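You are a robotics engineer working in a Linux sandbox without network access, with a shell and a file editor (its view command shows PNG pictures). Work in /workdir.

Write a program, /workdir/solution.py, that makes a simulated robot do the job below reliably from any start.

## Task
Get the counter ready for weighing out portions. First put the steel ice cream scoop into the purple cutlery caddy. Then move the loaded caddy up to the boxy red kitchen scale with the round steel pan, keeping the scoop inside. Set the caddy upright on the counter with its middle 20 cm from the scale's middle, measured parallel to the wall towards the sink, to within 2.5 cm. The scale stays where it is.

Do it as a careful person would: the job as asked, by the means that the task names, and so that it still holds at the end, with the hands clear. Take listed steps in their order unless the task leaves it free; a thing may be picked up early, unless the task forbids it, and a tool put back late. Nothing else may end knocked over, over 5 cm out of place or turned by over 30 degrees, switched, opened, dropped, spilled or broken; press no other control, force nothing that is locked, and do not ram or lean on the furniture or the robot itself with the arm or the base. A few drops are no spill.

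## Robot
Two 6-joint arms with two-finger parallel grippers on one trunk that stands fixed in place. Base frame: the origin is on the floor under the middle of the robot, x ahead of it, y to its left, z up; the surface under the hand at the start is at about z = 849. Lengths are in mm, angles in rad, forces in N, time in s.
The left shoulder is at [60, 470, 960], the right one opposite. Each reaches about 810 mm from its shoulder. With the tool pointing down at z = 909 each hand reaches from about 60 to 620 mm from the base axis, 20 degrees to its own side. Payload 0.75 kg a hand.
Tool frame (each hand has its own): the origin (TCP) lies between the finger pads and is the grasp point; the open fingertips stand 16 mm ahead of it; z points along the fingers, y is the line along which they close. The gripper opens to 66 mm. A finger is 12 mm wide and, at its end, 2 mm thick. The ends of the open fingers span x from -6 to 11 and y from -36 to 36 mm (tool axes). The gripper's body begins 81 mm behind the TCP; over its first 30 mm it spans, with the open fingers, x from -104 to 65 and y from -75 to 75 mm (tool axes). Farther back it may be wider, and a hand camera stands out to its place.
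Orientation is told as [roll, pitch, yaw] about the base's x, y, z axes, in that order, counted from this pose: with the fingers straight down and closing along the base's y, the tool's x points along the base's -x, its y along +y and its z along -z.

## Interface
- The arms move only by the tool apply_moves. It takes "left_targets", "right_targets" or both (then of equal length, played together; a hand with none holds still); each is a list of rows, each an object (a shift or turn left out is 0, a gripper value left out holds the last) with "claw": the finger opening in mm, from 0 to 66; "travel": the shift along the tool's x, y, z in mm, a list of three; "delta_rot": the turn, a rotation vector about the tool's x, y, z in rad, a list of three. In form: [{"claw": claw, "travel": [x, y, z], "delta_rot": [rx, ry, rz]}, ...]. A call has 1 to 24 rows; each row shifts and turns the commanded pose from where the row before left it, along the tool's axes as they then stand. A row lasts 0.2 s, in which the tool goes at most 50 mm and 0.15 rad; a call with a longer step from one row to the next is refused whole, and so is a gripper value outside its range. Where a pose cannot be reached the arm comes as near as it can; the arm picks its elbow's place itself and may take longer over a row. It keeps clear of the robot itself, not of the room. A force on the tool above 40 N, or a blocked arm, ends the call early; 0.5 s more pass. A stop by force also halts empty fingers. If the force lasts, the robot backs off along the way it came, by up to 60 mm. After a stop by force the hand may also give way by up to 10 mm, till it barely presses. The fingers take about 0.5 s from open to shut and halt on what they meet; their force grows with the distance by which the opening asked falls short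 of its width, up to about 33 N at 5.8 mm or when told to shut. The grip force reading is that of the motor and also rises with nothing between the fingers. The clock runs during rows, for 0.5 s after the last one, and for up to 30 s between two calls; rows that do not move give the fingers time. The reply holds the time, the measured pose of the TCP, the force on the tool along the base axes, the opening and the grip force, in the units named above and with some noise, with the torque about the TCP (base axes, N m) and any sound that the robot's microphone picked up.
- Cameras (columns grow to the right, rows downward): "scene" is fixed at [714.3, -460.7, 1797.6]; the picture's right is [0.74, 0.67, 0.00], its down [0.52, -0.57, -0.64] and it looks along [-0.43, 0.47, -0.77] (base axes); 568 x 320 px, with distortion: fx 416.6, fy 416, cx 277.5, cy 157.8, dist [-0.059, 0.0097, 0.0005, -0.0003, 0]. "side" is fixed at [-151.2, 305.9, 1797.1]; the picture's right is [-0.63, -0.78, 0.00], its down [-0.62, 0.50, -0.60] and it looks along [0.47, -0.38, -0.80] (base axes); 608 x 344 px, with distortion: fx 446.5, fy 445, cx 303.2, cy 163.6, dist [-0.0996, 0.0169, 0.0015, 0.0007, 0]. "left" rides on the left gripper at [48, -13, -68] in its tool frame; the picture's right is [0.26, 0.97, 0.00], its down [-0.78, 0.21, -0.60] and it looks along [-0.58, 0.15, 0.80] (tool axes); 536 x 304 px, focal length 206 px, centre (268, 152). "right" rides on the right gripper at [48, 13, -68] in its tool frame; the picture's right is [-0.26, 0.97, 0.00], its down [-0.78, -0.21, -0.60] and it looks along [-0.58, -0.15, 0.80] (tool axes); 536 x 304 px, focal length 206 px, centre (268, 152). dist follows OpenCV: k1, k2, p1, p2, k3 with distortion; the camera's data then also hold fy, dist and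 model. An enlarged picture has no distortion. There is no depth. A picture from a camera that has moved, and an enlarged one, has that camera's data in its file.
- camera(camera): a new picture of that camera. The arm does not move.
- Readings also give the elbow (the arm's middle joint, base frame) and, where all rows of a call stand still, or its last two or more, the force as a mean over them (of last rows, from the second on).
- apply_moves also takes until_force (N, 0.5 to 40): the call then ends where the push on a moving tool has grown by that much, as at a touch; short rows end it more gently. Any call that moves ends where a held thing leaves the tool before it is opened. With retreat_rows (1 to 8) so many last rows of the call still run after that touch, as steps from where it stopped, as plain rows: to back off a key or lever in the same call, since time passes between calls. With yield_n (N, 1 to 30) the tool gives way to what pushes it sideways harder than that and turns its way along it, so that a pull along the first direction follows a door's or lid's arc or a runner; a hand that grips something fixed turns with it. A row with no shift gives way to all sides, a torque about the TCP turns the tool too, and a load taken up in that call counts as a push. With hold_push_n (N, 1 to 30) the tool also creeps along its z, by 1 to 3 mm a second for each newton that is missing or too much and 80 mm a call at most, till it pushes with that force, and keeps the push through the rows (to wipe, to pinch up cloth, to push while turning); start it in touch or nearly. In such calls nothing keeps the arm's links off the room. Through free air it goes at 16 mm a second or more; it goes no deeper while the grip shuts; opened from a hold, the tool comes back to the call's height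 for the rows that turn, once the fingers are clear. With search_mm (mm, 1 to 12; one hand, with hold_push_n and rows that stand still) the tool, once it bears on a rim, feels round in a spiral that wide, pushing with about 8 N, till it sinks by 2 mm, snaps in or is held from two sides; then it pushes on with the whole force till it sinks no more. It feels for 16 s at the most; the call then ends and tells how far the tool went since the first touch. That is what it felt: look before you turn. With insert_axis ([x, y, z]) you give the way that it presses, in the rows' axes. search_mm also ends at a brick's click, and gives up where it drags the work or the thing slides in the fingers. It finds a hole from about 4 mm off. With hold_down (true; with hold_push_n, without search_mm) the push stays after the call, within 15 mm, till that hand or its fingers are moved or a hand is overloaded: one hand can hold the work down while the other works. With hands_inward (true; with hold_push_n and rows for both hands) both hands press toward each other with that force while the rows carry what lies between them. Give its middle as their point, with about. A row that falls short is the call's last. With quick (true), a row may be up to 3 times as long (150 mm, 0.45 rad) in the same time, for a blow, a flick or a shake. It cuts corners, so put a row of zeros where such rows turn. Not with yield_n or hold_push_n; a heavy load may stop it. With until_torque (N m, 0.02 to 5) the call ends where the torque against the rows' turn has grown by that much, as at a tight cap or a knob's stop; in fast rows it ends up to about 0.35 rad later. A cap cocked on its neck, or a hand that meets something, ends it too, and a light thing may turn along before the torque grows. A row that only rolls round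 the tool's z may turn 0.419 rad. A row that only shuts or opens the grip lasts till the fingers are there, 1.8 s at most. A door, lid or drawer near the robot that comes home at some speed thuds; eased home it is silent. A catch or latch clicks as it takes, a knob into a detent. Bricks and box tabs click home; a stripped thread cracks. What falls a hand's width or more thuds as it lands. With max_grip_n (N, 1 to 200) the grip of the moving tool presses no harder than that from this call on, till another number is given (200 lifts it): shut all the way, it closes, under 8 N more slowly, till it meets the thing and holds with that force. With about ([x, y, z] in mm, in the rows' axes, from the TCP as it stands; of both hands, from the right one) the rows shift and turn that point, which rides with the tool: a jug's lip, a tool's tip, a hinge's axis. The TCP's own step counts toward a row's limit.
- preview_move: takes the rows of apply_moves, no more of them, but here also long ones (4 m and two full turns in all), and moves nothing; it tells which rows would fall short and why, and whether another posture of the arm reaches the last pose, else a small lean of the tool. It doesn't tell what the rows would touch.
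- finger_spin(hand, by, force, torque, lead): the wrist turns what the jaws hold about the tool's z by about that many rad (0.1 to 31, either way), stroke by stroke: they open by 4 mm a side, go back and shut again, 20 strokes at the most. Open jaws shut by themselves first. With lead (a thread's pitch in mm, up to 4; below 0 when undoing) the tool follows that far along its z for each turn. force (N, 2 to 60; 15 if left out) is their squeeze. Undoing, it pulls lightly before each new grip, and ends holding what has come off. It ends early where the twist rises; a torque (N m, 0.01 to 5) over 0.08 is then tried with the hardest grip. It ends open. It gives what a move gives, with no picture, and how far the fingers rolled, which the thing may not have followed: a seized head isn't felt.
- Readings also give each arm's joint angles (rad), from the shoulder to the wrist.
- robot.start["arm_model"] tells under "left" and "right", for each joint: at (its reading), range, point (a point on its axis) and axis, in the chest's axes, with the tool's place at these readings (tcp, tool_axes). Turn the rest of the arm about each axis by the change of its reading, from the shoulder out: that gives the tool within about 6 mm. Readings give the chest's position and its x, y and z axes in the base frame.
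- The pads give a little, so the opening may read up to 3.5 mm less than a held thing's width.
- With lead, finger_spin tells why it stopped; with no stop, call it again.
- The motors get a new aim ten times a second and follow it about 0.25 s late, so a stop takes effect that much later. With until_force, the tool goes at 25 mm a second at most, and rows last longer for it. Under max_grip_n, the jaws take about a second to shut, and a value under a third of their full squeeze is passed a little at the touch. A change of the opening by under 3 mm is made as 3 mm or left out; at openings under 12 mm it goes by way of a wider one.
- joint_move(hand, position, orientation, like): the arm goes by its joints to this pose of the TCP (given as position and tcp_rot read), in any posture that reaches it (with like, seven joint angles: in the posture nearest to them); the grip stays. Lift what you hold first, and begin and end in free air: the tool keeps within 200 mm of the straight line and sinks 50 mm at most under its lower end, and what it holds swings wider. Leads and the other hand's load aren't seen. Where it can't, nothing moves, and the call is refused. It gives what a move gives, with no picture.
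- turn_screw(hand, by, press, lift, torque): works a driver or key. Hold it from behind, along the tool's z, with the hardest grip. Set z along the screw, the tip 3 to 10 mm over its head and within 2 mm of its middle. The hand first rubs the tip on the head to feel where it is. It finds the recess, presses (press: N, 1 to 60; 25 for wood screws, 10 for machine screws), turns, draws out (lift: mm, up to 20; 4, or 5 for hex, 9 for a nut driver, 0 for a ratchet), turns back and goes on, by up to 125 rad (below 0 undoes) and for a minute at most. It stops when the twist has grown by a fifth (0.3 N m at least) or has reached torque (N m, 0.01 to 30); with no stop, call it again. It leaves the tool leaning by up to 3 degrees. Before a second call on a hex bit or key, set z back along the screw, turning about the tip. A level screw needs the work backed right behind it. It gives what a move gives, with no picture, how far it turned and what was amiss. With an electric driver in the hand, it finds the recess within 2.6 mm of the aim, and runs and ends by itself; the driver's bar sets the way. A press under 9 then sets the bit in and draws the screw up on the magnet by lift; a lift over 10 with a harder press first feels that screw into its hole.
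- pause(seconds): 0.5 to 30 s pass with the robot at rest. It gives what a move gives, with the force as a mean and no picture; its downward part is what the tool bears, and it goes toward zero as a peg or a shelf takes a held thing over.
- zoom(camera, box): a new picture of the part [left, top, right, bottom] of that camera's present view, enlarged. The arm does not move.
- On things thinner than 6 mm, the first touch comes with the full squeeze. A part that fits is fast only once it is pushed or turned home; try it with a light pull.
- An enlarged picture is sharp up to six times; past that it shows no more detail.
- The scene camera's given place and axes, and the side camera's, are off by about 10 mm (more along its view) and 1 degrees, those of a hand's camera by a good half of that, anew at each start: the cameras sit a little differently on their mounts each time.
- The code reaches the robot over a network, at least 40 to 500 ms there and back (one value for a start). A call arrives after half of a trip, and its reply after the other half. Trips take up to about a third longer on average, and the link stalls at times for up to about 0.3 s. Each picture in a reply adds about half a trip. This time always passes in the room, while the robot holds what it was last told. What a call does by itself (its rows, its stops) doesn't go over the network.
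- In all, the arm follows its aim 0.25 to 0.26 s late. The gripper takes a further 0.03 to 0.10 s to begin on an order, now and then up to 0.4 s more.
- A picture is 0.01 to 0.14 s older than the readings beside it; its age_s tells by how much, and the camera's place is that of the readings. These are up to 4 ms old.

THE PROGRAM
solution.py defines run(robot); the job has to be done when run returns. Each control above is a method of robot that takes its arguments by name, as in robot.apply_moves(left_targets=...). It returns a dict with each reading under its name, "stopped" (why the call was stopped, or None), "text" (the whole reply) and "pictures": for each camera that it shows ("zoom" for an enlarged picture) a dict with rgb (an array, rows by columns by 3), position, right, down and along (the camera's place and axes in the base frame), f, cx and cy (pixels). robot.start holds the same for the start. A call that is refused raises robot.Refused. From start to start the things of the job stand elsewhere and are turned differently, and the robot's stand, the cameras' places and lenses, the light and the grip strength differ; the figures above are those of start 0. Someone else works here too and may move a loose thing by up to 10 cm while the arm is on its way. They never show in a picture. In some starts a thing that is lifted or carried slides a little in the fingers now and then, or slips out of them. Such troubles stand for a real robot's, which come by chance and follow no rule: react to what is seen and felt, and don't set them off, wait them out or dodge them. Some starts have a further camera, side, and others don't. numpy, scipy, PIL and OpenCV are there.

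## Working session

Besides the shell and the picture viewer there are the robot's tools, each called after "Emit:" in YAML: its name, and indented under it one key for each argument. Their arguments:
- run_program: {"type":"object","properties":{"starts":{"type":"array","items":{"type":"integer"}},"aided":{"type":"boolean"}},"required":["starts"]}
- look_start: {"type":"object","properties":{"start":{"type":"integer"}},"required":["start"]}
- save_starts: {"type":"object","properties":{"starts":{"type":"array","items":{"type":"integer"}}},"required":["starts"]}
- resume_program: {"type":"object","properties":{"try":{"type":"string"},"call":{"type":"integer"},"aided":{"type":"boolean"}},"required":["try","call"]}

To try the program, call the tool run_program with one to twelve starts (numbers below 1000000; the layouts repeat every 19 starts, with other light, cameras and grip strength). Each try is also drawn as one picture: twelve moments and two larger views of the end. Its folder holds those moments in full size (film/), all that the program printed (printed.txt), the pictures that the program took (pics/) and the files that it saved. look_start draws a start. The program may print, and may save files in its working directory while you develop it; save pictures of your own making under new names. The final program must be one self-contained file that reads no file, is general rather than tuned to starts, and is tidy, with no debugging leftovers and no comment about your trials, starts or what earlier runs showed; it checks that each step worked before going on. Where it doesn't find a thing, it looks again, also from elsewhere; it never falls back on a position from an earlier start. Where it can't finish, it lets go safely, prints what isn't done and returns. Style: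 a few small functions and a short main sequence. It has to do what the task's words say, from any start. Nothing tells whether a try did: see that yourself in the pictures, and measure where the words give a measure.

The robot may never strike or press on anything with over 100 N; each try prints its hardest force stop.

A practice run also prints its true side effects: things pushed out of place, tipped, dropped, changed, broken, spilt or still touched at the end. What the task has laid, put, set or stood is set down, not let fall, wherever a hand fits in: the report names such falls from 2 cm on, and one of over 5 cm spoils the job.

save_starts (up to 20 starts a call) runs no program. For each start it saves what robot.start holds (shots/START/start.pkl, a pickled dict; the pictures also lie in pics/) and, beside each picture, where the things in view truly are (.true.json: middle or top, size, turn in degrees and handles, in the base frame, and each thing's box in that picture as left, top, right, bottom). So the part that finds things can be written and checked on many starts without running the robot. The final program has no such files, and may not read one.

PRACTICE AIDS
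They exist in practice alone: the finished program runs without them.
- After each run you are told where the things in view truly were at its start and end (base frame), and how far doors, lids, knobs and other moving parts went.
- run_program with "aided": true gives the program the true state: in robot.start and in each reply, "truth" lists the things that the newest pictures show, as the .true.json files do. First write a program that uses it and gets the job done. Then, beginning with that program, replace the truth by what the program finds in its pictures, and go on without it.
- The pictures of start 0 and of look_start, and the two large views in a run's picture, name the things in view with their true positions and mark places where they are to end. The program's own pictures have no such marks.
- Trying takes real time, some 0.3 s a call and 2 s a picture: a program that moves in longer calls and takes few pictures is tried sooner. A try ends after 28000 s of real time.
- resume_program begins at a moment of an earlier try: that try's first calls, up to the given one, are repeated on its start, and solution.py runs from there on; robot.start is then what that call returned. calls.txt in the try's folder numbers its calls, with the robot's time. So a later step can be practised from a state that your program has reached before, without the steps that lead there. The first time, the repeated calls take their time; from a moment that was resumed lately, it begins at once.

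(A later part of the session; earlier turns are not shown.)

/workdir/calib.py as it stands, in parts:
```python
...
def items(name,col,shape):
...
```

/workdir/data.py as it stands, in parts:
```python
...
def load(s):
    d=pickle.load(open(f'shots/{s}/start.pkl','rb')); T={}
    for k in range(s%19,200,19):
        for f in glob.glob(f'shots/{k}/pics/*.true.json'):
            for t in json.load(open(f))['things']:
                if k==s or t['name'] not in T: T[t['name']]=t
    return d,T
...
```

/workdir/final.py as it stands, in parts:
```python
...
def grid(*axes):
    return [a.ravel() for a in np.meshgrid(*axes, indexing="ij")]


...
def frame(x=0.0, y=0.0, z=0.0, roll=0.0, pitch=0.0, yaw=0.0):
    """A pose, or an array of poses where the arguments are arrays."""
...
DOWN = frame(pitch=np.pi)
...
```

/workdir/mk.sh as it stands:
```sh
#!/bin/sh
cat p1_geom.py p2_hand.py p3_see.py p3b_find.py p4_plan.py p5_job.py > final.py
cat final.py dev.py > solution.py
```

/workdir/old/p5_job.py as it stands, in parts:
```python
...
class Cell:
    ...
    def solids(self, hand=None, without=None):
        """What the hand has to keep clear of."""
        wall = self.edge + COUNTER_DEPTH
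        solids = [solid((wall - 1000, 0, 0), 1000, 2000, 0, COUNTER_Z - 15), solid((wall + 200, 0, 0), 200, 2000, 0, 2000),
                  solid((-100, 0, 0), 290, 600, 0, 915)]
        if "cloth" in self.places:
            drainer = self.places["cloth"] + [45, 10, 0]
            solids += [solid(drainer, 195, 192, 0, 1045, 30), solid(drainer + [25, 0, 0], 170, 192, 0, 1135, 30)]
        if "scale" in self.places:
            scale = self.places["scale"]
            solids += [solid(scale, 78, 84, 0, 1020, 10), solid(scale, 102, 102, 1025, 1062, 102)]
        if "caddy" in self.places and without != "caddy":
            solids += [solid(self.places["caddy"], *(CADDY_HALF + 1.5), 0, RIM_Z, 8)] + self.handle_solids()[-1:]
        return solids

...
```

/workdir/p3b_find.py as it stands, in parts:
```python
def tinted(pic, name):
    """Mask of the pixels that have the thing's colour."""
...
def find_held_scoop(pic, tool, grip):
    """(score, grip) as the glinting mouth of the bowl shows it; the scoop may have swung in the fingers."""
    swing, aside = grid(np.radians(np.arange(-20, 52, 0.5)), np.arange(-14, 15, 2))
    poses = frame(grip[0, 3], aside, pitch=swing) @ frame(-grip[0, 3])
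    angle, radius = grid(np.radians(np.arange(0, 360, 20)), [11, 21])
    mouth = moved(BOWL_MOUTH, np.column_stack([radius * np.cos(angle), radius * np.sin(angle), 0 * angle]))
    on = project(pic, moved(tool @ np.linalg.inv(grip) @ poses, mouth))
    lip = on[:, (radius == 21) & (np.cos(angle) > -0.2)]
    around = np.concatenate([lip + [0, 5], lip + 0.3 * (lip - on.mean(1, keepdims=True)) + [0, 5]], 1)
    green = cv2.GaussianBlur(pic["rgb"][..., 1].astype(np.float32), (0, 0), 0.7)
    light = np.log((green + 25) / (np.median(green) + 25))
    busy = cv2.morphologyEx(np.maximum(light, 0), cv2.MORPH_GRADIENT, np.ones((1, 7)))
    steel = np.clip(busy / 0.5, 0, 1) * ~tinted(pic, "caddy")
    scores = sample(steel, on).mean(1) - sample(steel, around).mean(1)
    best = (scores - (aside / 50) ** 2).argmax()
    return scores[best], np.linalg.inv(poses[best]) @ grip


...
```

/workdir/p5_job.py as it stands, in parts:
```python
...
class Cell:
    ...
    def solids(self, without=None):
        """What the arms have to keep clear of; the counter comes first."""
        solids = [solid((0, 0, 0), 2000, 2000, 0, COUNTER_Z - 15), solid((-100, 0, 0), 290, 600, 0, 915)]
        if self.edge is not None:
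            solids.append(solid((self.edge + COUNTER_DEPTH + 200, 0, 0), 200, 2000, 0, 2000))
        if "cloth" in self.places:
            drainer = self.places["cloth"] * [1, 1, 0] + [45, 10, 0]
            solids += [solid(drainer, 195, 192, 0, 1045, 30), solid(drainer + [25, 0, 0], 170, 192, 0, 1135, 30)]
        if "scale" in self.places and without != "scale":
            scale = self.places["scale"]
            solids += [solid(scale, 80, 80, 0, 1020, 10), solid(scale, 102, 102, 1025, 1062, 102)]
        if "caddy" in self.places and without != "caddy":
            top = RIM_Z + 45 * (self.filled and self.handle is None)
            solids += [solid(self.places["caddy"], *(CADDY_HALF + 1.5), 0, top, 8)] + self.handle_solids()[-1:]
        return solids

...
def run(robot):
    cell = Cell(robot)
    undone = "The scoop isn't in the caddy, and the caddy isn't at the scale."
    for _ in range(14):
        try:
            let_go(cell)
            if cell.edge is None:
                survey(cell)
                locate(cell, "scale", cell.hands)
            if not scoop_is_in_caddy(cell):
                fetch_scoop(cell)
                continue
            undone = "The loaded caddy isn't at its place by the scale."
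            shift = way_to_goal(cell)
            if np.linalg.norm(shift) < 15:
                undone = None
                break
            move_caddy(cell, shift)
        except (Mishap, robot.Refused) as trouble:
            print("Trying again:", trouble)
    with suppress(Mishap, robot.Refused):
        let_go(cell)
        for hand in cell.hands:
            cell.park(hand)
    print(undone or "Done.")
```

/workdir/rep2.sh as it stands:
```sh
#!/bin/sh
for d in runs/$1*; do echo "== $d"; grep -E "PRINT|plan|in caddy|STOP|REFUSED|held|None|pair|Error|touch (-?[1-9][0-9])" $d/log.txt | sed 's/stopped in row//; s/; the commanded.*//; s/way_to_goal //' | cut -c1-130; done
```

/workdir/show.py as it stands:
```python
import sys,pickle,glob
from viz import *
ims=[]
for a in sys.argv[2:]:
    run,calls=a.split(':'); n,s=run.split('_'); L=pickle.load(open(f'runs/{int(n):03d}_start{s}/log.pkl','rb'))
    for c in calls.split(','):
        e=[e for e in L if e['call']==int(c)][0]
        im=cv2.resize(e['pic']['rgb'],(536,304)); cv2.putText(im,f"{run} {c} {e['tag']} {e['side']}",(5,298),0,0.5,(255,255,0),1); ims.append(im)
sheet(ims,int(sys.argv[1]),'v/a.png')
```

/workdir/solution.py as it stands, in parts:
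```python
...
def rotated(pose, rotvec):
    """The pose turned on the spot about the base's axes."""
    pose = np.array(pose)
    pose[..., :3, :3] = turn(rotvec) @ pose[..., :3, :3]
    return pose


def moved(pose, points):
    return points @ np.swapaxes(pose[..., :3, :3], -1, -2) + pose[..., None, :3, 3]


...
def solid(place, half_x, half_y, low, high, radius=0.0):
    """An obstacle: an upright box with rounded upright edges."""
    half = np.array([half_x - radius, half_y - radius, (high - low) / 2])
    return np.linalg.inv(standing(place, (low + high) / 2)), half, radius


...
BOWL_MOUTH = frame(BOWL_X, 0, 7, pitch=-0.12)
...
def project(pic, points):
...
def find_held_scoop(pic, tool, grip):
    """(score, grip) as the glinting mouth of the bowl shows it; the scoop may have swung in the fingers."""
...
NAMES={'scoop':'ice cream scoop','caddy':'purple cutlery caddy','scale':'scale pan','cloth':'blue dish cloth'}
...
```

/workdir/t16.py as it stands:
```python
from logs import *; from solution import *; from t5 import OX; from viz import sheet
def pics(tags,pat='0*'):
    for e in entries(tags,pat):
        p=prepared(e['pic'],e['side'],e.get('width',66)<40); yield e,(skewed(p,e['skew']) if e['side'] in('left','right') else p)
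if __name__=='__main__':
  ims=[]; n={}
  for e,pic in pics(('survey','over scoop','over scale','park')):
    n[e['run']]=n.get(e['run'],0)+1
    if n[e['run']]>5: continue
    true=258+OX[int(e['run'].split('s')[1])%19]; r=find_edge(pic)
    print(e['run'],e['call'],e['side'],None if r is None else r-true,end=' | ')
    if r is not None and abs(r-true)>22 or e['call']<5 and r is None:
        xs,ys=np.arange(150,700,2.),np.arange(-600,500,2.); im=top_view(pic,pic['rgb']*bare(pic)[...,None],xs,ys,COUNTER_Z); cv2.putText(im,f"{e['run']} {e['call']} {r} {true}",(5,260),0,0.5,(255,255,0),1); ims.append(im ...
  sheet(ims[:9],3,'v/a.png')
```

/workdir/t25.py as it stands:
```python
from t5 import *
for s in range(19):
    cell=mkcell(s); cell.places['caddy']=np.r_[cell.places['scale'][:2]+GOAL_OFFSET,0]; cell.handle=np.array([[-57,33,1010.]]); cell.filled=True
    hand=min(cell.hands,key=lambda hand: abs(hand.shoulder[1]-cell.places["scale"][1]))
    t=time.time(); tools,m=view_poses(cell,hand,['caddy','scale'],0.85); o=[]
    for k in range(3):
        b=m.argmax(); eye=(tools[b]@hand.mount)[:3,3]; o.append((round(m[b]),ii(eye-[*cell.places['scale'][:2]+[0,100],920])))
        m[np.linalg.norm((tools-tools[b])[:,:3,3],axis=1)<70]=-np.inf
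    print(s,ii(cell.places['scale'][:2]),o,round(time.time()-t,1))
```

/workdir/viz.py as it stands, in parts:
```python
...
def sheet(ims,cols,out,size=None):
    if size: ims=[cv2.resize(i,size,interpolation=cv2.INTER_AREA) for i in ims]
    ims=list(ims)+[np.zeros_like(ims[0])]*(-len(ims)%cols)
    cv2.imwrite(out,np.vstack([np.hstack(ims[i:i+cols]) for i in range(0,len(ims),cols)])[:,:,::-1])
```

```bash
cd /workdir; ./rep2.sh 014
```

```text
== runs/014_start13
plan left [-20,0,6] [-0.64,0,-0.77] x [1,0,-1] [[428,0.5],[149.3,0.9]]
30 PRINT Trying again: the fingers didn't close on the scoop's handle
plan left [-20,0,6] [-0.5,0,-0.87] x [1,0,0] [[458,0.5],[148.6,0.9]]
plan right [-62,0,6] [0.64,0,-0.77] x [-1,0,-1] None
plan left [-62,0,10] [0.5,-0.15,-0.85] x [-1,0,0] None
110 aim_scoop left held 0.74 swing 7 ('bowl-caddy',[-1,13])
116 aim_scoop left held 0.68 swing 7 ('bowl-caddy',[-17,6])
140 in caddy True [-61,-41,1014] ('herr',[7,-1,12],'S[388,-163,932] y40 t58 C[413,-154,915] y1 t0')
143 right pair [146,-44] c28 ('true',[145,-45])
146 right pair [137,-48] c30 ('true',[145,-45])
plan right [0,44,957] [0.48,-0.14,-0.87] x [1,0,0] twisted [141,-46,0]
186 in caddy True [-45,-41,995] ('herr',[10,-4,1],'S[542,-204,928] y38 t70 C[557,-201,915] y0 t0')
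192 right pair [3,6] c16 ('true',[1,2])
195 right pair [1,5] c16 ('true',[1,2])
197 PRINT Done.
== runs/014_start14
plan left [-62,0,6] [0.5,0,-0.87] x [-1,0,0] None
42 aim_scoop left held 0.38 swing 1 ('bowl-caddy',[-20,-11])
49 aim_scoop left held 0.45 swing 42 ('bowl-caddy',[2,10])
49 PRINT Trying again: the scoop can't be put into the caddy with this grip
plan left [-62,0,10] [0.5,0.15,-0.85] x [-1,0,0] None
91 aim_scoop left held 0.38 swing 41 ('bowl-caddy',[-21,-2])
91 PRINT Trying again: the scoop can't be put into the caddy with this grip
plan left [-62,0,10] [0.5,0.15,-0.85] x [-1,0,0] None
135 aim_scoop left held 0.41 swing 42 ('bowl-caddy',[-18,3])
135 PRINT Trying again: the scoop can't be put into the caddy with this grip
plan left [-62,0,10] [0.5,0.15,-0.85] x [-1,0,0] None
178 aim_scoop left held 0.27 swing -1 ('bowl-caddy',[-13,-2])
202 in caddy True [-56,33,1017] ('herr',[-4,-7,15],'S[460,-167,935] y-28 t125 C[482,-177,915] y1 t0')
205 right pair [110,53] c22 ('true',[110,48])
208 right pair [109,48] c16 ('true',[110,48])
plan right [-66,0,957] [0,0.34,-0.94] x [0,-1,0]  [109,50,0]
241 in caddy True [-45,32,1001] ('herr',[-2,-6,20],'S[590,-124,924] y-27 t137 C[591,-126,915] y0 t0')
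244 right pair [3,1] c19 ('true',[1,-3])
247 right pair [7,-1] c27 ('true',[1,-3])
249 PRINT Done.
== runs/014_start15
plan left [-20,0,6] [-0.64,0,-0.77] x [1,0,-1] [[420,0.5],[120,0.9]]
plan right [-62,0,6] [0.5,0,-0.87] x [-1,0,0] None
plan right [-62,0,6] [0.5,0,-0.87] x [-1,0,0] None
80 aim_scoop right held 0.69 swing 1 ('bowl-caddy',[3,3])
91 insert_scoop touch -21
104 in caddy True [62,34,995] ('herr',[5,1,-3],'S[481,-123,930] y-156 t57 C[467,-139,915] y4 t0')
110 right scale None
113 right scale None
plan right [-66,0,957] [-0,-0.17,-0.98] x [0,-1,0]  [-12,-207,0]
155 in caddy True [39,35,993] ('herr',[-11,5,5],'S[457,-334,925] y-157 t50 C[456,-344,915] y3 t0')
158 right pair [-3,5] c36 ('true',[-1,1])
161 right pair [1,4] c20 ('true',[-1,1])
163 PRINT Done.
== runs/014_start16
plan left [-45,0,5] [-0.26,0,-0.97] x [1,0,0] [[460,0.2],[162,-1]]
42 STOP  6 (left hand): the held thing left the tool
42 PRINT Trying again:  6 (left hand): the held thing left the tool
plan left [-62,0,9] [0.34,0.16,-0.93] x [-1,0,0] None
68 STOP  6 (left hand): the held thing left the tool
68 PRINT Trying again:  6 (left hand): the held thing left the tool
plan left [-62,0,9] [0.34,0.16,-0.93] x [-1,0,0] None
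98 STOP  6 (left hand): the held thing left the tool
98 PRINT Trying again:  6 (left hand): the held thing left the tool
plan left [-62,0,9] [0.34,0.16,-0.93] x [-1,0,0] None
125 STOP  5 (left hand): the held thing left the tool
125 PRINT Trying again:  5 (left hand): the held thing left the tool
plan left [-62,0,9] [0.34,0.16,-0.93] x [-1,0,0] None
152 STOP  6 (left hand): the held thing left the tool
152 PRINT Trying again:  6 (left hand): the held thing left the tool
plan left [-45,0,4] [-0.26,0,-0.97] x [-1,0,0] [[490,0.9],[170.9,0.3]]
plan left [-62,0,6] [0.64,0,-0.77] x [-1,0,-1] None
222 STOP  6 (left hand): the held thing left the tool
222 PRINT Trying again:  6 (left hand): the held thing left the tool
plan left [-62,0,6] [0.64,0,-0.77] x [-1,0,-1] None
259 aim_scoop left held 0.60 swing 2 ('bowl-caddy',[12,-2])
265 aim_scoop left held 0.62 swing 2 ('bowl-caddy',[-13,2])
271 aim_scoop left held 0.63 swing 2 ('bowl-caddy',[6,5])
277 aim_scoop left held 0.63 swing 2 ('bowl-caddy',[-12,1])
285 aim_scoop left held 0.71 swing -2 ('bowl-caddy',[-1,2])
307 in caddy True [-56,38,992] ('herr',[-3,-10,10],'S[454,-33,925] y-28 t135 C[454,-36,915] y0 t0')
310 right pair [220,-301] c22 ('true',[226,-300])
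313 right pair [227,-302] c27 ('true',[226,-300])
plan right [0,44,967] [0.64,0,-0.77] x [1,0,1]  [224,-302,0]
353 in caddy True [-64,32,997] ('herr',[-23,0,15],'S[676,-347,925] y-24 t137 C[677,-349,915] y5 t0')
356 right pair [3,15] c16 ('true',[3,13])
359 right pair [-1,12] c25 ('true',[3,13])
361 PRINT Done.
== runs/014_start17
plan left [-62,0,6] [0.5,0,-0.87] x [-1,0,0] None
55 aim_scoop left held 0.62 swing 7 ('bowl-caddy',[29,-4])
61 aim_scoop left held 0.65 swing 7 ('bowl-caddy',[-6,1])
84 in caddy True [-63,37,986] ('herr',[5,4,5],'S[496,-162,924] y-28 t134 C[496,-164,915] y1 t0')
93 right pair [-72,-24] c17 ('true',[-72,-23])
96 right scale None
plan right [-66,-10,957] [0,0,-1] x [0,-1,0]  [-72,-24,0]
132 in caddy True [-72,31,1013] ('herr',[0,0,33],'S[417,-181,924] y-30 t134 C[417,-183,915] y-1 t0')
138 right pair [7,-4] c19 ('true',[7,-4])
141 right pair [12,-3] c28 ('true',[7,-4])
143 PRINT Done.
== runs/014_start18
plan left [-45,0,3] [0,0,-1] x [-1,0,0] [[440,1],[209.4,0]]
30 PRINT Trying again: the scoop no longer lies where it was seen
plan left [-45,0,3] [0,0,-1] x [-1,0,0] [[380,0.2],[178.9,-1]]
plan left [-62,0,6] [0.64,0,-0.77] x [-1,0,-1] None
102 aim_scoop left held 0.77 swing -0 ('bowl-caddy',[5,16])
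108 aim_scoop left held 0.72 swing -1 ('bowl-caddy',[-1,-5])
127 in caddy True [-60,31,990] ('herr',[0,-8,5],'S[446,-13,926] y-17 t129 C[447,-25,915] y1 t0')
130 right pair [90,-86] c30 ('true',[90,-84])
136 right pair [89,-91] c16 ('true',[90,-84])
plan right [-66,-10,957] [0,0,-1] x [0,-1,0]  [90,-89,0]
175 in caddy True [-64,32,997] ('herr',[-9,-6,12],'S[544,-100,926] y-17 t130 C[545,-111,915] y1 t0')
178 right pair [-10,1] c23 ('true',[-8,2])
184 right pair [-10,3] c24 ('true',[-8,2])
186 PRINT Done.
```

```bash
cd /workdir; grep -E "pick_scoop|STOP|scale|survey" runs/014_start16/log.txt | sed 's/stopped in row//; s/; the commanded.*\] \[/ [/; s/ C\[.*//' | cut -c1-140 | head -60; grep -E "^(6[0-9]|7[0-9]|8[0-9]|9[0-9]) " runs/014_start15/log.txt | cut -c1-150; grep -E "^(3[0-9]|4[0-9]) " runs/014_start14/log.txt | cut -c1-150;  python show.py 3 14_14:42,49,91,178 14_15:80,110,113 14_17:96 14_16:259; python -c "
import cv2; im=cv2.imread('v/a.png'); cv2.imwrite('v/a.png',(255*(im/255.)**0.7).astype('uint8'))"
```

```text
11 survey edge 360.0 ('caddy',('e',[-6,-9,1])) ('scale',[678,-540,-2]) ('cloth',('e',[19,16,-1]))
16 look scale right scale (('e',[-5,-4,-1]),'sh0.69 c14')
29 pick_scoop left scoop 0.70 ('e',[-6,4,-2])
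31 pick_scoop l claw 56 w56.2 [514,141,910] lag-8 S[474,124,862] y-164 t0
37 pick_scoop touch -0
38 pick_scoop l claw 0 w26.6 [516,141,867] lag-2 S[472,128,862] y-160 t2
42 STOP  6 (left hand): the held thing left the tool [-0.2,-2.7,-4.1]
60 pick_scoop left scoop 0.62 ('e',[-13,-18,4])
62 pick_scoop l claw 56 w56.2 [501,176,916] lag-7 S[447,149,862] y-151 t1
66 pick_scoop touch 1
67 pick_scoop l claw 0 w27.0 [502,173,871] lag-6 S[449,146,862] y-153 t3
68 STOP  6 (left hand): the held thing left the tool [-0.4,-2.5,-2.8]
86 pick_scoop left scoop 0.64 ('e',[3,-12,2])
88 pick_scoop l claw 56 w56.2 [507,171,919] lag-8 S[445,150,862] y-153 t0
93 pick_scoop touch 0
94 pick_scoop l claw 0 w26.6 [505,170,871] lag-4 S[447,145,862] y-156 t4
98 STOP  6 (left hand): the held thing left the tool [-0.6,-2.8,-3]
116 pick_scoop left scoop 0.61 ('e',[19,8,5])
118 pick_scoop l claw 56 w55.4 [550,184,918] lag-8 S[501,142,862] y-140 t14
123 pick_scoop touch 1
124 pick_scoop l claw 0 w26.6 [550,181,872] lag-5 S[501,141,862] y-141 t12
125 STOP  5 (left hand): the held thing left the tool [0.4,-1.9,-2.8]
144 pick_scoop left scoop 0.60 ('e',[18,8,3])
146 pick_scoop l claw 56 w55.8 [546,179,920] lag-4 S[496,143,862] y-142 t1
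150 pick_scoop touch 1
151 pick_scoop l claw 0 w26.6 [543,179,871] lag-4 S[496,143,862] y-143 t0
152 STOP  6 (left hand): the held thing left the tool [0.2,-2.3,-2.8]
171 pick_scoop left scoop 0.68 ('e',[-3,-12,1])
173 pick_scoop l claw 56 w55.4 [541,161,912] lag-8 S[500,141,862] y-144 t1
178 pick_scoop touch -1
179 pick_scoop l claw 0 w26.3 [538,159,865] lag-3 S[502,138,862] y-147 t1
211 pick_scoop left scoop 0.64 ('e',[1,8,1])
215 pick_scoop l claw 56 w56.2 [432,157,912] lag-3 S[493,171,862] y19 t1
220 pick_scoop touch -2
221 pick_scoop l claw 0 w26.6 [432,157,866] lag-2 S[492,177,862] y15 t7
222 STOP  6 (left hand): the held thing left the tool [-0.3,-2.3,-1.9]
241 pick_scoop left scoop 0.66 ('e',[8,6,0])
244 pick_scoop l claw 56 w55.8 [426,169,911] lag-4 S[485,180,862] y16 t1
249 pick_scoop touch -2
250 pick_scoop l claw 0 w26.6 [428,168,866] lag-1 S[485,185,862] y13 t4
61 look scoop right scoop 0.62 ('e',[9,13,0])
65 pick_scoop right scoop 0.55 ('e',[10,17,-3])
67 pick_scoop r claw 56 w56.0 [390,70,909] lag-10 S[415,111,862] y60 t1 C[464,-151,915] y0 t0
72 pick_scoop touch 1
73 pick_scoop r claw 0 w26.0 [392,71,869] lag-4 S[415,111,862] y60 t1 C[464,-151,915] y0 t0
80 aim_scoop right held 0.69 swing 1 ('bowl-caddy',[3,3])
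80 aim_scoop right caddy (('e',[11,1,0]),'sh0.39 c6')
91 insert_scoop touch -21
92 insert_scoop r claw 45 w45.0 [488,-128,980] lag-24 S[481,-123,930] y-156 t57 C[467,-139,915] y4 t0
30 pick_scoop touch 5
31 pick_scoop l claw 0 w26.4 [472,197,873] lag-2 S[521,162,862] y-37 t5 C[487,-181,915] y0 t0
42 aim_scoop left held 0.38 swing 1 ('bowl-caddy',[-20,-11])
42 aim_scoop left caddy (('e',[-5,1,6]),'sh0.47 c28')
49 aim_scoop left held 0.45 swing 42 ('bowl-caddy',[2,10])
49 aim_scoop left caddy (('e',[-13,-2,4]),'sh0.60 c40')
49 PRINT Trying again: the scoop can't be put into the caddy with this grip
```

View /workdir/v/a.png

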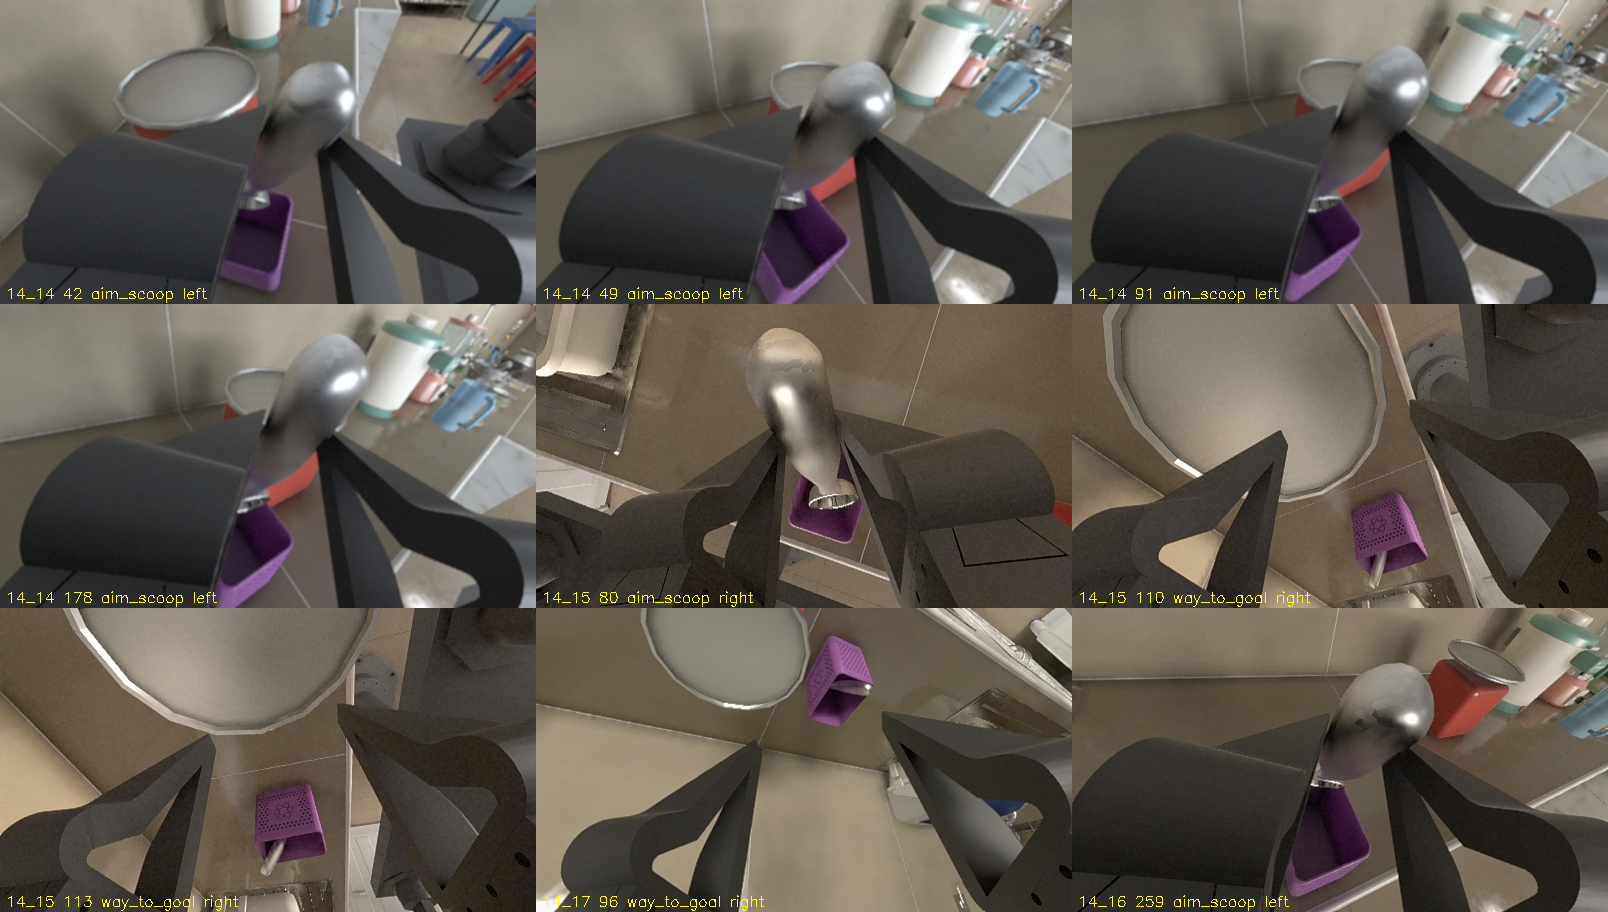

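```bash
cd /workdir; sed -n '37,45p;66,70p;93,100p' runs/014_start16/calls.txt | cut -c1-330; cat runs/014_start16/printed.txt | head; ls runs/014_start16 runs/014_start16/film
```

```text
37 47.3 s apply_moves
38 48.7 s apply_moves
39 50.5 s apply_moves
40 51.9 s apply_moves
41 52.7 s joint_move
42 55.2 s apply_moves
43 56.4 s apply_moves
44 57.8 s apply_moves
45 59.2 s apply_moves
66 93.0 s apply_moves
67 94.3 s apply_moves
68 96.5 s apply_moves
69 97.7 s apply_moves
70 99.1 s apply_moves
93 136.8 s apply_moves
94 138.2 s apply_moves
95 139.9 s apply_moves
96 141.1 s apply_moves
97 142.0 s joint_move
98 144.5 s apply_moves
99 145.7 s apply_moves
100 147.1 s apply_moves
runs/014_start16:
calls.txt
film
film.png
forces.pkl
log.pkl
log.txt
pics
printed.txt
solution.py

runs/014_start16/film:
00_0s.png
01_22s.png
02_53s.png
03_78s.png
04_102s.png
05_128s.png
06_175s.png
07_221s.png
08_277s.png
09_346s.png
10_450s.png
11_540s.png
```

View /workdir/runs/014_start16/film.png

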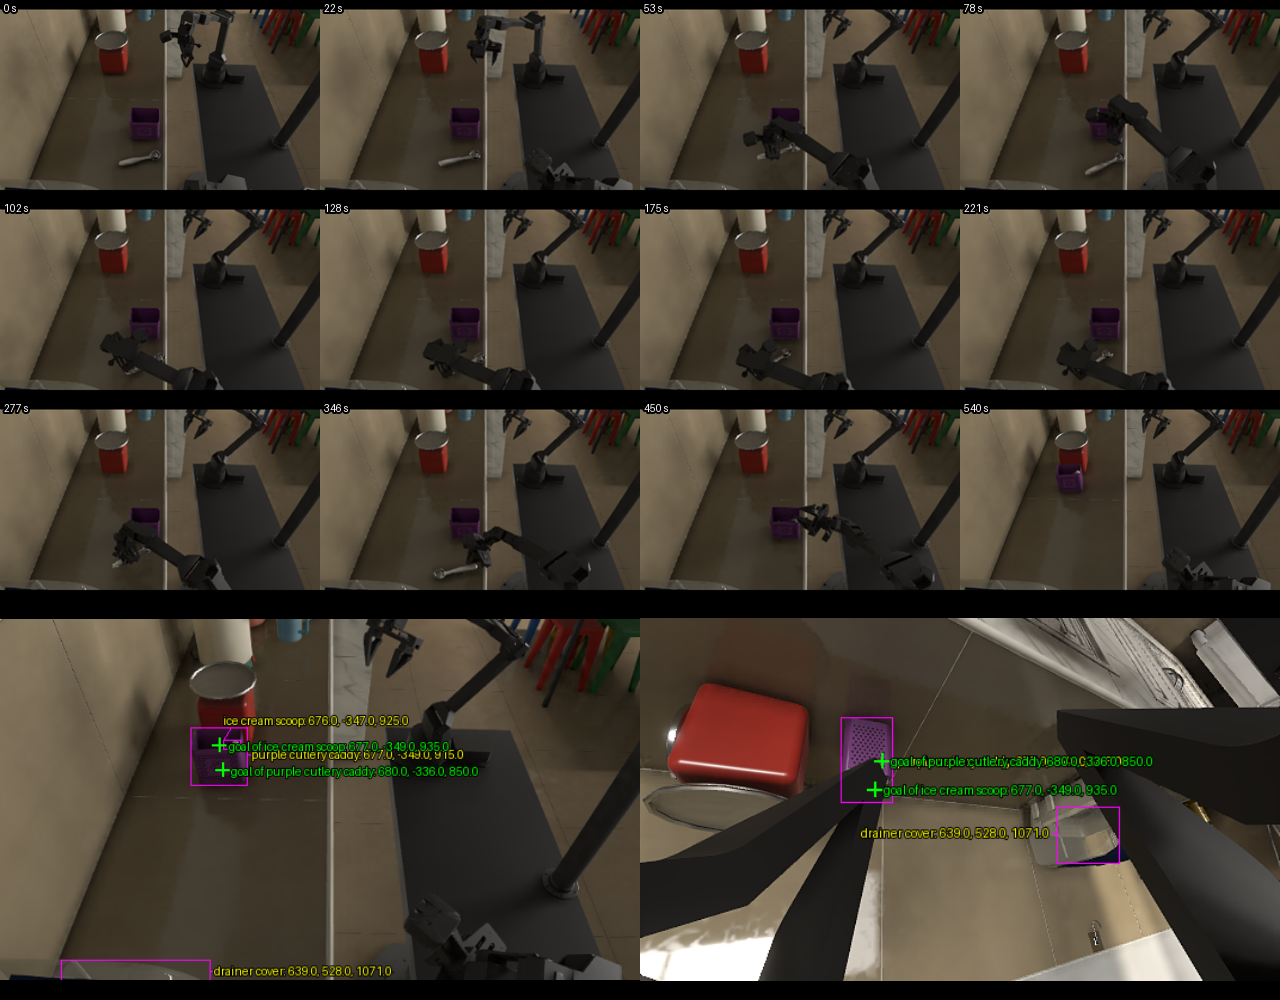

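```bash
cd /workdir; cat final.py > solution.py; cat >> solution.py <<'E'

def run(robot):
    s=robot.start
    print({k:v for k,v in s.items() if k.startswith('left')})
    R=(frame(*s['left_position'],*s['left_tcp_rot'])@DOWN)[:3,:3]; up=R[2]
    def show(r):
        p=robot.camera(camera='left'); t=[t for t in p['truth'] if 'scoop' in t['name']]
        print(r['t'],r['left_position'],r['left_width'],r['left_finger_force'],r['stopped'],[(x['centre'],x['tilt'],x['handles']) for x in t],[l for l in r['text'].split('\n') if 'sound' in l or 'hear' in l])
    show(robot.pause(seconds=0.5))
    for k in range(9):
        r=robot.apply_moves(left_targets=[{'travel':(up*12).tolist()},{}]); show(r)
        if r['stopped']: return
    for k in range(6):
        r=robot.apply_moves(left_targets=[{'travel':(R[1]*15*(-1)**(k//3)).tolist()}]*2+[{}]); show(r)
        if r['stopped']: return
E
```

```text
(no output)
```

Emit:
resume_program:
  try: "014_start16"
  call: 67
  aided: true

```text
start 16: the program ran to its end; ended at 101 s after 10 calls; force stops 0; side effects: none; picture: runs/015_start16/film.png
truly, at the start (base frame, mm): ice cream scoop middle [474.0, 124.0, 862.0], turned -164.0 degrees; purple cutlery caddy middle [457.0, -33.0, 915.0], turned 0.0 degrees; drainer cover middle [639.0, 528.0, 1071.0], turned to -0.0 degrees (shut 0.0, open 112.0); blue dish cloth middle [689.0, 518.0, 1112.0], its own corners [[559.0, 378.0, 1038.0], [845.0, 378.0, 1127.0], [845.0, 655.0, 1125.0], [560.0, 654.0, 1042.0]], 86% lying open
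truly, at the end (base frame, mm): ice cream scoop middle [444.0, 149.0, 862.0], turned -153.0 degrees; purple cutlery caddy middle [457.0, -33.0, 915.0], turned 0.0 degrees; tiled counter top [640.0, -550.0, 850.0], turned 0.0 degrees; drainer cover middle [639.0, 528.0, 1071.0], turned to -0.0 degrees (shut 0.0, open 112.0); covered dish drainer middle [738.0, 528.0, 990.0], turned 0.0 degrees; blue dish cloth middle [689.0, 518.0, 1112.0], its own corners [[559.0, 378.0, 1038.0], [845.0, 378.0, 1127.0], [845.0, 655.0, 1125.0], [560.0, 654.0, 1042.0]], 86% lying open
truly, parts that move: drainer cover turns from 0 (shut) to 112 (open) degrees: -0 at the start, -0 to -0 on the way, -0 at the end; scale pan slides from -2 (shut) to 16 (open) mm: -0 at the start, -0 to -0 on the way, -0 at the end
{'left_position': [501.9, 173.6, 871.1], 'left_tcp_rot': [0.19, -0.309, -2.636], 'left_contact_force': [1.8, -0.4, 5.0], 'left_mean force': [6.67, -2.1, 6.75], 'left_moment': [0.14, -0.23, -0.01], 'left_width': 27.0, 'left_finger_force': 32.9, 'left_joint angles': [0.457, 0.724, 0.0, 1.141, 0.374, 1.309, -2.253], 'left_elbow': [278.0, 362.1, 1145.0], "left joints allow a turn about the tool's z of": [0.698, -5.236]}
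95.4 [501.8, 173.5, 871.1] 27.0 33.4 None [([449.0, 146.0, 862.0], 3, [[487.0, 165.0, 862.0]])] []
96.5 [497.8, 175.0, 871.4] 27.0 32.9 None [([444.0, 148.0, 863.0], 4, [[483.0, 167.0, 862.0]])] []
97.6 [496.3, 175.5, 875.8] 27.0 32.9 None [([443.0, 149.0, 868.0], 5, [[481.0, 168.0, 867.0]])] []
98.7 [495.6, 175.2, 882.3] 27.0 32.5 None [([442.0, 148.0, 875.0], 6, [[480.0, 167.0, 873.0]])] []
100.5 [495.4, 175.1, 892.4] 0.0 25.8 stopped in row 2 (left hand): the held thing left the tool; the commanded pose is now the measured one [([444.0, 149.0, 862.0], 1, [[482.0, 168.0, 862.0]])] []
```

```bash
cd /workdir; cat runs/015*/printed.txt | cut -c1-400
```

```text
{'left_position': [501.9, 173.6, 871.1], 'left_tcp_rot': [0.19, -0.309, -2.636], 'left_contact_force': [1.8, -0.4, 5.0], 'left_mean force': [6.67, -2.1, 6.75], 'left_moment': [0.14, -0.23, -0.01], 'left_width': 27.0, 'left_finger_force': 32.9, 'left_joint angles': [0.457, 0.724, 0.0, 1.141, 0.374, 1.309, -2.253], 'left_elbow': [278.0, 362.1, 1145.0], "left joints allow a turn about the tool's z of
95.4 [501.8, 173.5, 871.1] 27.0 33.4 None [([449.0, 146.0, 862.0], 3, [[487.0, 165.0, 862.0]])] []
96.5 [497.8, 175.0, 871.4] 27.0 32.9 None [([444.0, 148.0, 863.0], 4, [[483.0, 167.0, 862.0]])] []
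97.6 [496.3, 175.5, 875.8] 27.0 32.9 None [([443.0, 149.0, 868.0], 5, [[481.0, 168.0, 867.0]])] []
98.7 [495.6, 175.2, 882.3] 27.0 32.5 None [([442.0, 148.0, 875.0], 6, [[480.0, 167.0, 873.0]])] []
100.5 [495.4, 175.1, 892.4] 0.0 25.8 stopped in row 2 (left hand): the held thing left the tool; the commanded pose is now the measured one [([444.0, 149.0, 862.0], 1, [[482.0, 168.0, 862.0]])] []
```

```bash
cd /workdir; python - <<'E'
s=open('p5_job.py').read()
s=s.replace('''        if "scale" in self.places and without != "scale":
            scale = self.places["scale"]
            solids += [solid(scale, 80, 80, 0, 1020, 10), solid(scale, 102, 102, 1025, 1062, 102)]
''','''        if "scale" in self.places:
            pan, body = solid(self.places["scale"], 102, 102, 1025, 1062, 102), solid(self.places["scale"], 80, 80, 0, 1020, 10)
            solids += [pan] if without == "scale" else [pan, body]
''').replace("for _ in range(14):","for _ in range(30):")
open('p5_job.py','w').write(s)
E
./mk.sh; python t25.py | cut -c1-100 | sed -n '1,19p' | awk 'NR==1||NR==3||NR==10||NR==16||NR==18'; cat > t26.py <<'E'
from t16 import *
import collections
def collect():
    out=[]; n=collections.Counter()
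    for e,pic in pics('aim_scoop'):
        if 'grip' not in e: continue
        key=(e['run'],tuple(np.round(e['grip'][:3,2],2))); n[key]+=1
        if n[key]>3 or e['grip'][0,2]<0.2 : continue
        tool=rotated(e['pose'],e['skew']); t=e['T'].get(NAMES['scoop'])
        u=np.array(t['centre'])-t['handles'][0]; u=(tool@np.linalg.inv(e['grip']))[:3,:3].T@u
        out.append((e['run'],e['call'],pic,tool,e['grip'],np.degrees(np.arctan2(-u[2],u[0]))))
    return out
if __name__=='__main__':
    D=collect(); pickle.dump(D,open('v/held.pkl','wb')); print(len(D))
E
python t26.py; cat > t27.py <<'E'
from solution import *
from viz import sheet
D=pickle.load(open('v/held.pkl','rb')); R=[]
for run,call,pic,tool,grip,true in D:
    sc,held=find_held_scoop(pic,tool,grip); rel=held@np.linalg.inv(grip); sw=np.degrees(np.arctan2(rel[2,0],rel[0,0]))
    R.append((sc,sw,true,(np.linalg.inv(rel))[1,3]*(1 if pic['camera']=='left' else -1),run,call,pic,tool,held))
R.sort(key=lambda r:r[0]); print(*[f"{r[4]}:{r[5]} {r[0]:.2f} {r[1]:.0f}/{r[2]:.0f} a{r[3]:.0f} |" for r in R])
ims=[]
for sc,sw,true,a,run,call,pic,tool,held in R[:12]:
    k=3; im=cv2.resize(np.uint8(255*(pic['rgb']/255.)**0.7),None,fx=k,fy=k); an=np.radians(np.arange(0,360,20))
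    for u,v in project(pic,moved(tool@np.linalg.inv(held)@BOWL_MOUTH,np.column_stack([23*np.cos(an),23*np.sin(an),0*an]))): cv2.circle(im,(int((u+.5)*k),int((v+.5)*k)),1,(255,255,0),-1)
    x0=200 if pic['camera']=='left' else 236
    im=im[150*k:,x0*k:(x0+100)*k].copy(); cv2.putText(im,f"{run} {call} {sc:.2f}",(5,15),0,0.5,(255,255,0),1); ims.append(im)
sheet(ims,6,'v/a.png')
E
python t27.py
```

```text
0 [420, -384] [(160, [-264, 241, 199]), (155, [-264, 54, 94]), (155, [-63, -198, 313])] 0.2
2 [572, -577] [(180, [-412, 343, 290]), (180, [-342, 282, 204]), (175, [-386, 314, 170])] 0.1
9 [491, -520] [(180, [-142, 288, 258]), (177, [-312, 344, 253]), (163, [-264, 291, 218])] 0.1
15 [455, -543] [(180, [-298, 356, 254]), (178, [-130, 294, 258]), (166, [-45, 286, 234])] 0.1
17 [424, -387] [(152, [-58, -199, 314]), (151, [-224, 112, 146]), (148, [-155, 244, 235])] 0.1
44
014_s14:178 0.27 -1/-1 a-0 | 014_s14:91 0.38 41/-5 a14 | 014_s14:42 0.38 1/0 a8 | 014_s14:135 0.41 42/-6 a14 | 012_s2:80 0.42 0/-0 a-6 | 014_s14:49 0.45 42/-0 a4 | 010_s6:251 0.45 -4/-3 a2 | 012_s6:119 0.46 -3/-1 a2 | 012_s2:90 0.47 -1/0 a-2 | 010_s6:263 0.48 -4/-1 a2 | 012_s2:84 0.49 -0/1 a-2 | 012_s5:86 0.50 4/0 a4 | 012_s6:105 0.50 -3/-1 a2 | 010_s6:275 0.50 -3/-2 a2 | 010_s4:121 0.51 -0/-3 a-0 | 013_s6:108 0.51 -2/-1 a0 | 012_s6:88 0.53 -3/-1 a0 | 010_s4:125 0.54 -2/-4 a-0 | 013_s6:102 0.54 -2/-1 a0 | 013_s11:43 0.55 8/1 a-6 | 012_s5:91 0.57 4/1 a6 | 010_s7:50 0.58 1/0 a-2 | 014_s16:259 0.60 2/5 a6 | 010_s3:60 0.61 4/1 a4 | 014_s17:55 0.62 7/9 a0 | 014_s16:265 0.62 2/5 a8 | 014_s16:271 0.63 2/4 a6 | 013_s8:86 0.64 -2/-1 a-2 | 013_s8:80 0.64 -1/-2 a-2 | 013_s10:89 0.64 -1/1 a-4 | 010_s3:57 0.65 3/0 a4 | 014_s17:61 0.65 7/7 a2 | 013_s9:65 0.66 0/1 a-4 | 014_s13:116 0.68 7/2 a-6 | 014_s15:80 0.69 1/-3 a-2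 | 013_s12:57 0.70 -3/-3 a-6 | 012_s3:44 0.72 6/1 a-0 | 013_s11:55 0.72 5/-2 a0 | 014_s18:108 0.72 -1/-6 a-6 | 014_s13:110 0.74 7/2 a-6 | 013_s11:50 0.76 12/5 a-2 | 014_s18:102 0.77 -0/-5 a-6 | 009_s0:115 0.77 11/14 a4 | 009_s0:120 0.81 11/13 a2 |
```

View /workdir/v/a.png

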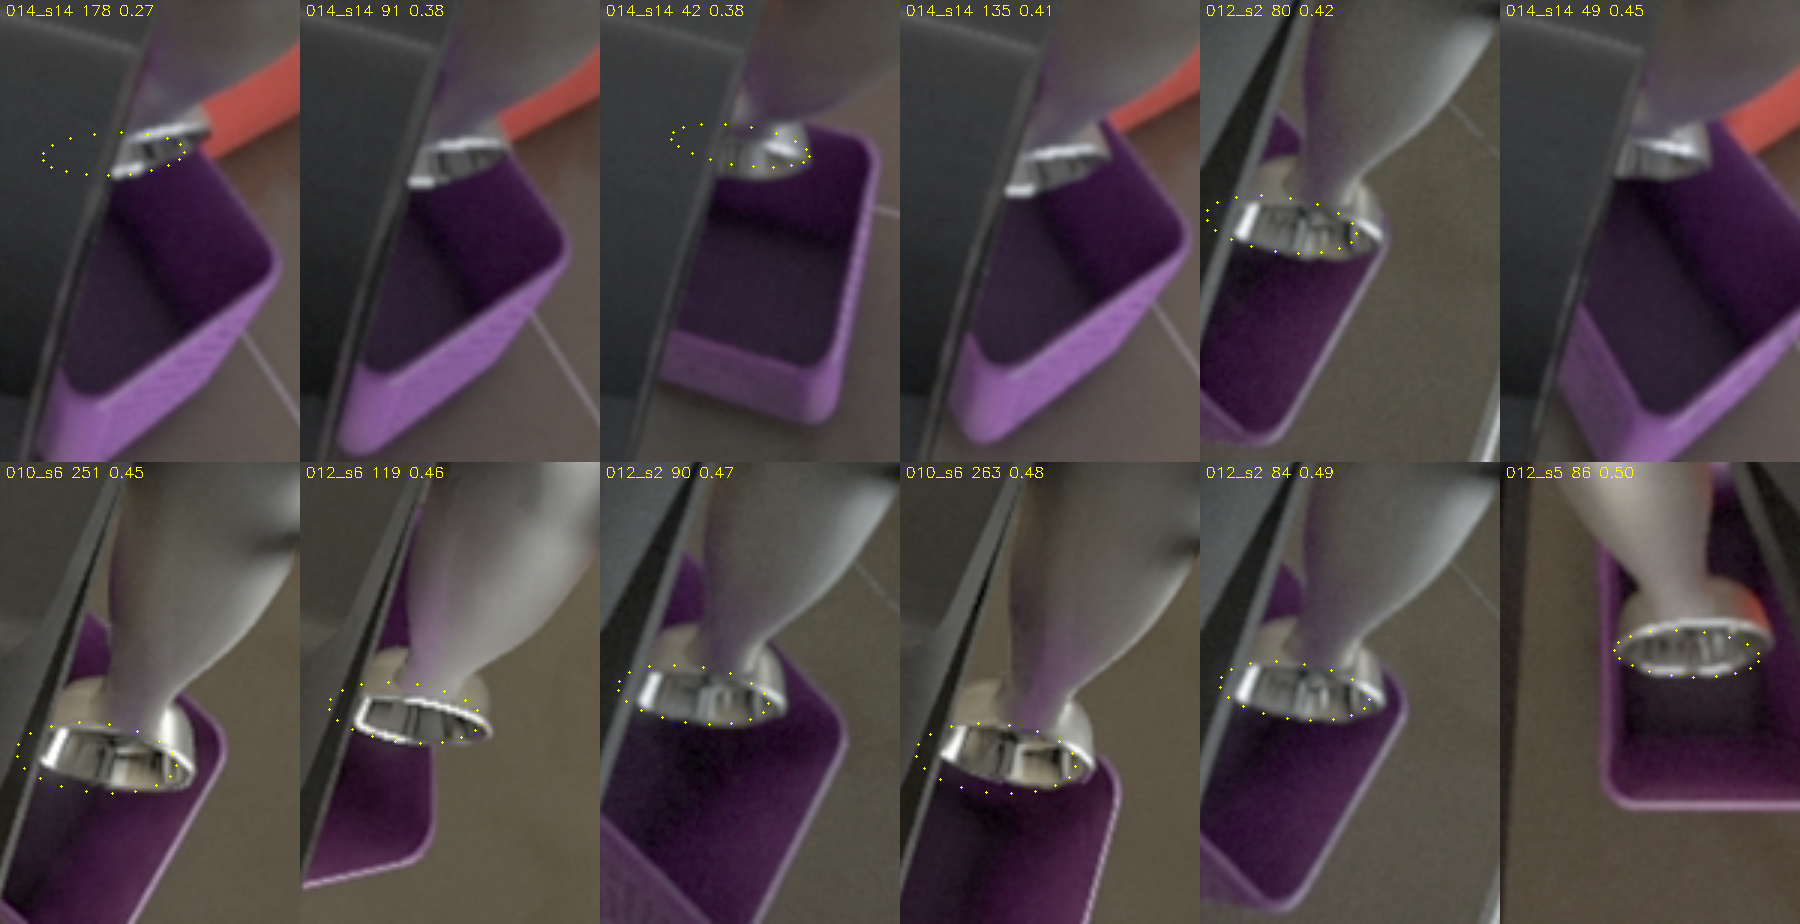

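```bash
cd /workdir; python - <<'E'
s=open('p3b_find.py').read()
s=s.replace('''    swing, aside = grid(np.radians(np.arange(-20, 52, 0.5)), np.arange(-14, 15, 2))
''','''    swing, aside = grid(np.arange(-0.35, 1.0 - np.arcsin(grip[0, 2]), 0.01), np.arange(-16, 17, 2))   # beyond, the handle hides it
''')
s=s.replace('''    steel = np.clip(busy / 0.5, 0, 1) * ~tinted(pic, "caddy")
''','''    bright = cv2.morphologyEx(np.uint8(light > 0.05), cv2.MORPH_CLOSE, np.ones((3, 9)))
    steel = np.clip(busy / 0.5, 0, 1) * bright * ~tinted(pic, "caddy")
''')
open('p3b_find.py','w').write(s)
E
./mk.sh; python t27.py
```

```text
014_s14:91 0.24 -2/-5 a10 | 014_s14:135 0.26 -2/-6 a10 | 014_s14:49 0.29 3/-0 a8 | 014_s14:178 0.30 3/-1 a10 | 014_s14:42 0.36 1/0 a8 | 013_s6:108 0.40 -2/-1 a2 | 010_s6:263 0.43 -3/-1 a2 | 012_s6:119 0.43 -3/-1 a2 | 013_s6:102 0.44 -2/-1 a2 | 012_s6:105 0.45 -3/-1 a2 | 010_s6:251 0.46 -3/-3 a4 | 012_s5:86 0.47 4/0 a6 | 012_s6:88 0.47 -3/-1 a0 | 012_s2:80 0.48 0/-0 a-4 | 010_s6:275 0.49 -3/-2 a2 | 012_s2:90 0.51 -1/0 a-2 | 012_s2:84 0.52 0/1 a-2 | 010_s4:121 0.52 0/-3 a-0 | 010_s4:125 0.54 -2/-4 a-0 | 010_s3:60 0.54 4/1 a-0 | 014_s17:55 0.56 7/9 a2 | 010_s3:57 0.57 4/0 a4 | 010_s7:50 0.59 2/0 a-2 | 013_s8:80 0.59 -1/-2 a-2 | 012_s5:91 0.59 5/1 a6 | 014_s16:265 0.61 2/5 a10 | 013_s10:89 0.62 -1/1 a-2 | 013_s11:43 0.62 8/1 a-8 | 014_s17:61 0.62 7/7 a0 | 014_s16:271 0.63 2/4 a10 | 014_s16:259 0.63 2/5 a10 | 013_s8:86 0.64 -1/-1 a-2 | 014_s18:108 0.64 -1/-6 a-4 | 012_s3:44 0.66 6/1 a-0 | 013_s9:65 0.66 1/1 a-4 | 013_s12:57 0.68 -3/-3 a-4 | 014_s15:80 0.69 2/-3 a-2 | 013_s11:55 0.70 6/-2 a-2 | 014_s13:116 0.72 8/2 a-6 | 014_s13:110 0.73 7/2 a-6 | 014_s18:102 0.75 0/-5 a-6 | 013_s11:50 0.75 13/5 a-2 | 009_s0:115 0.76 11/14 a2 | 009_s0:120 0.79 11/13 a2 |
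```

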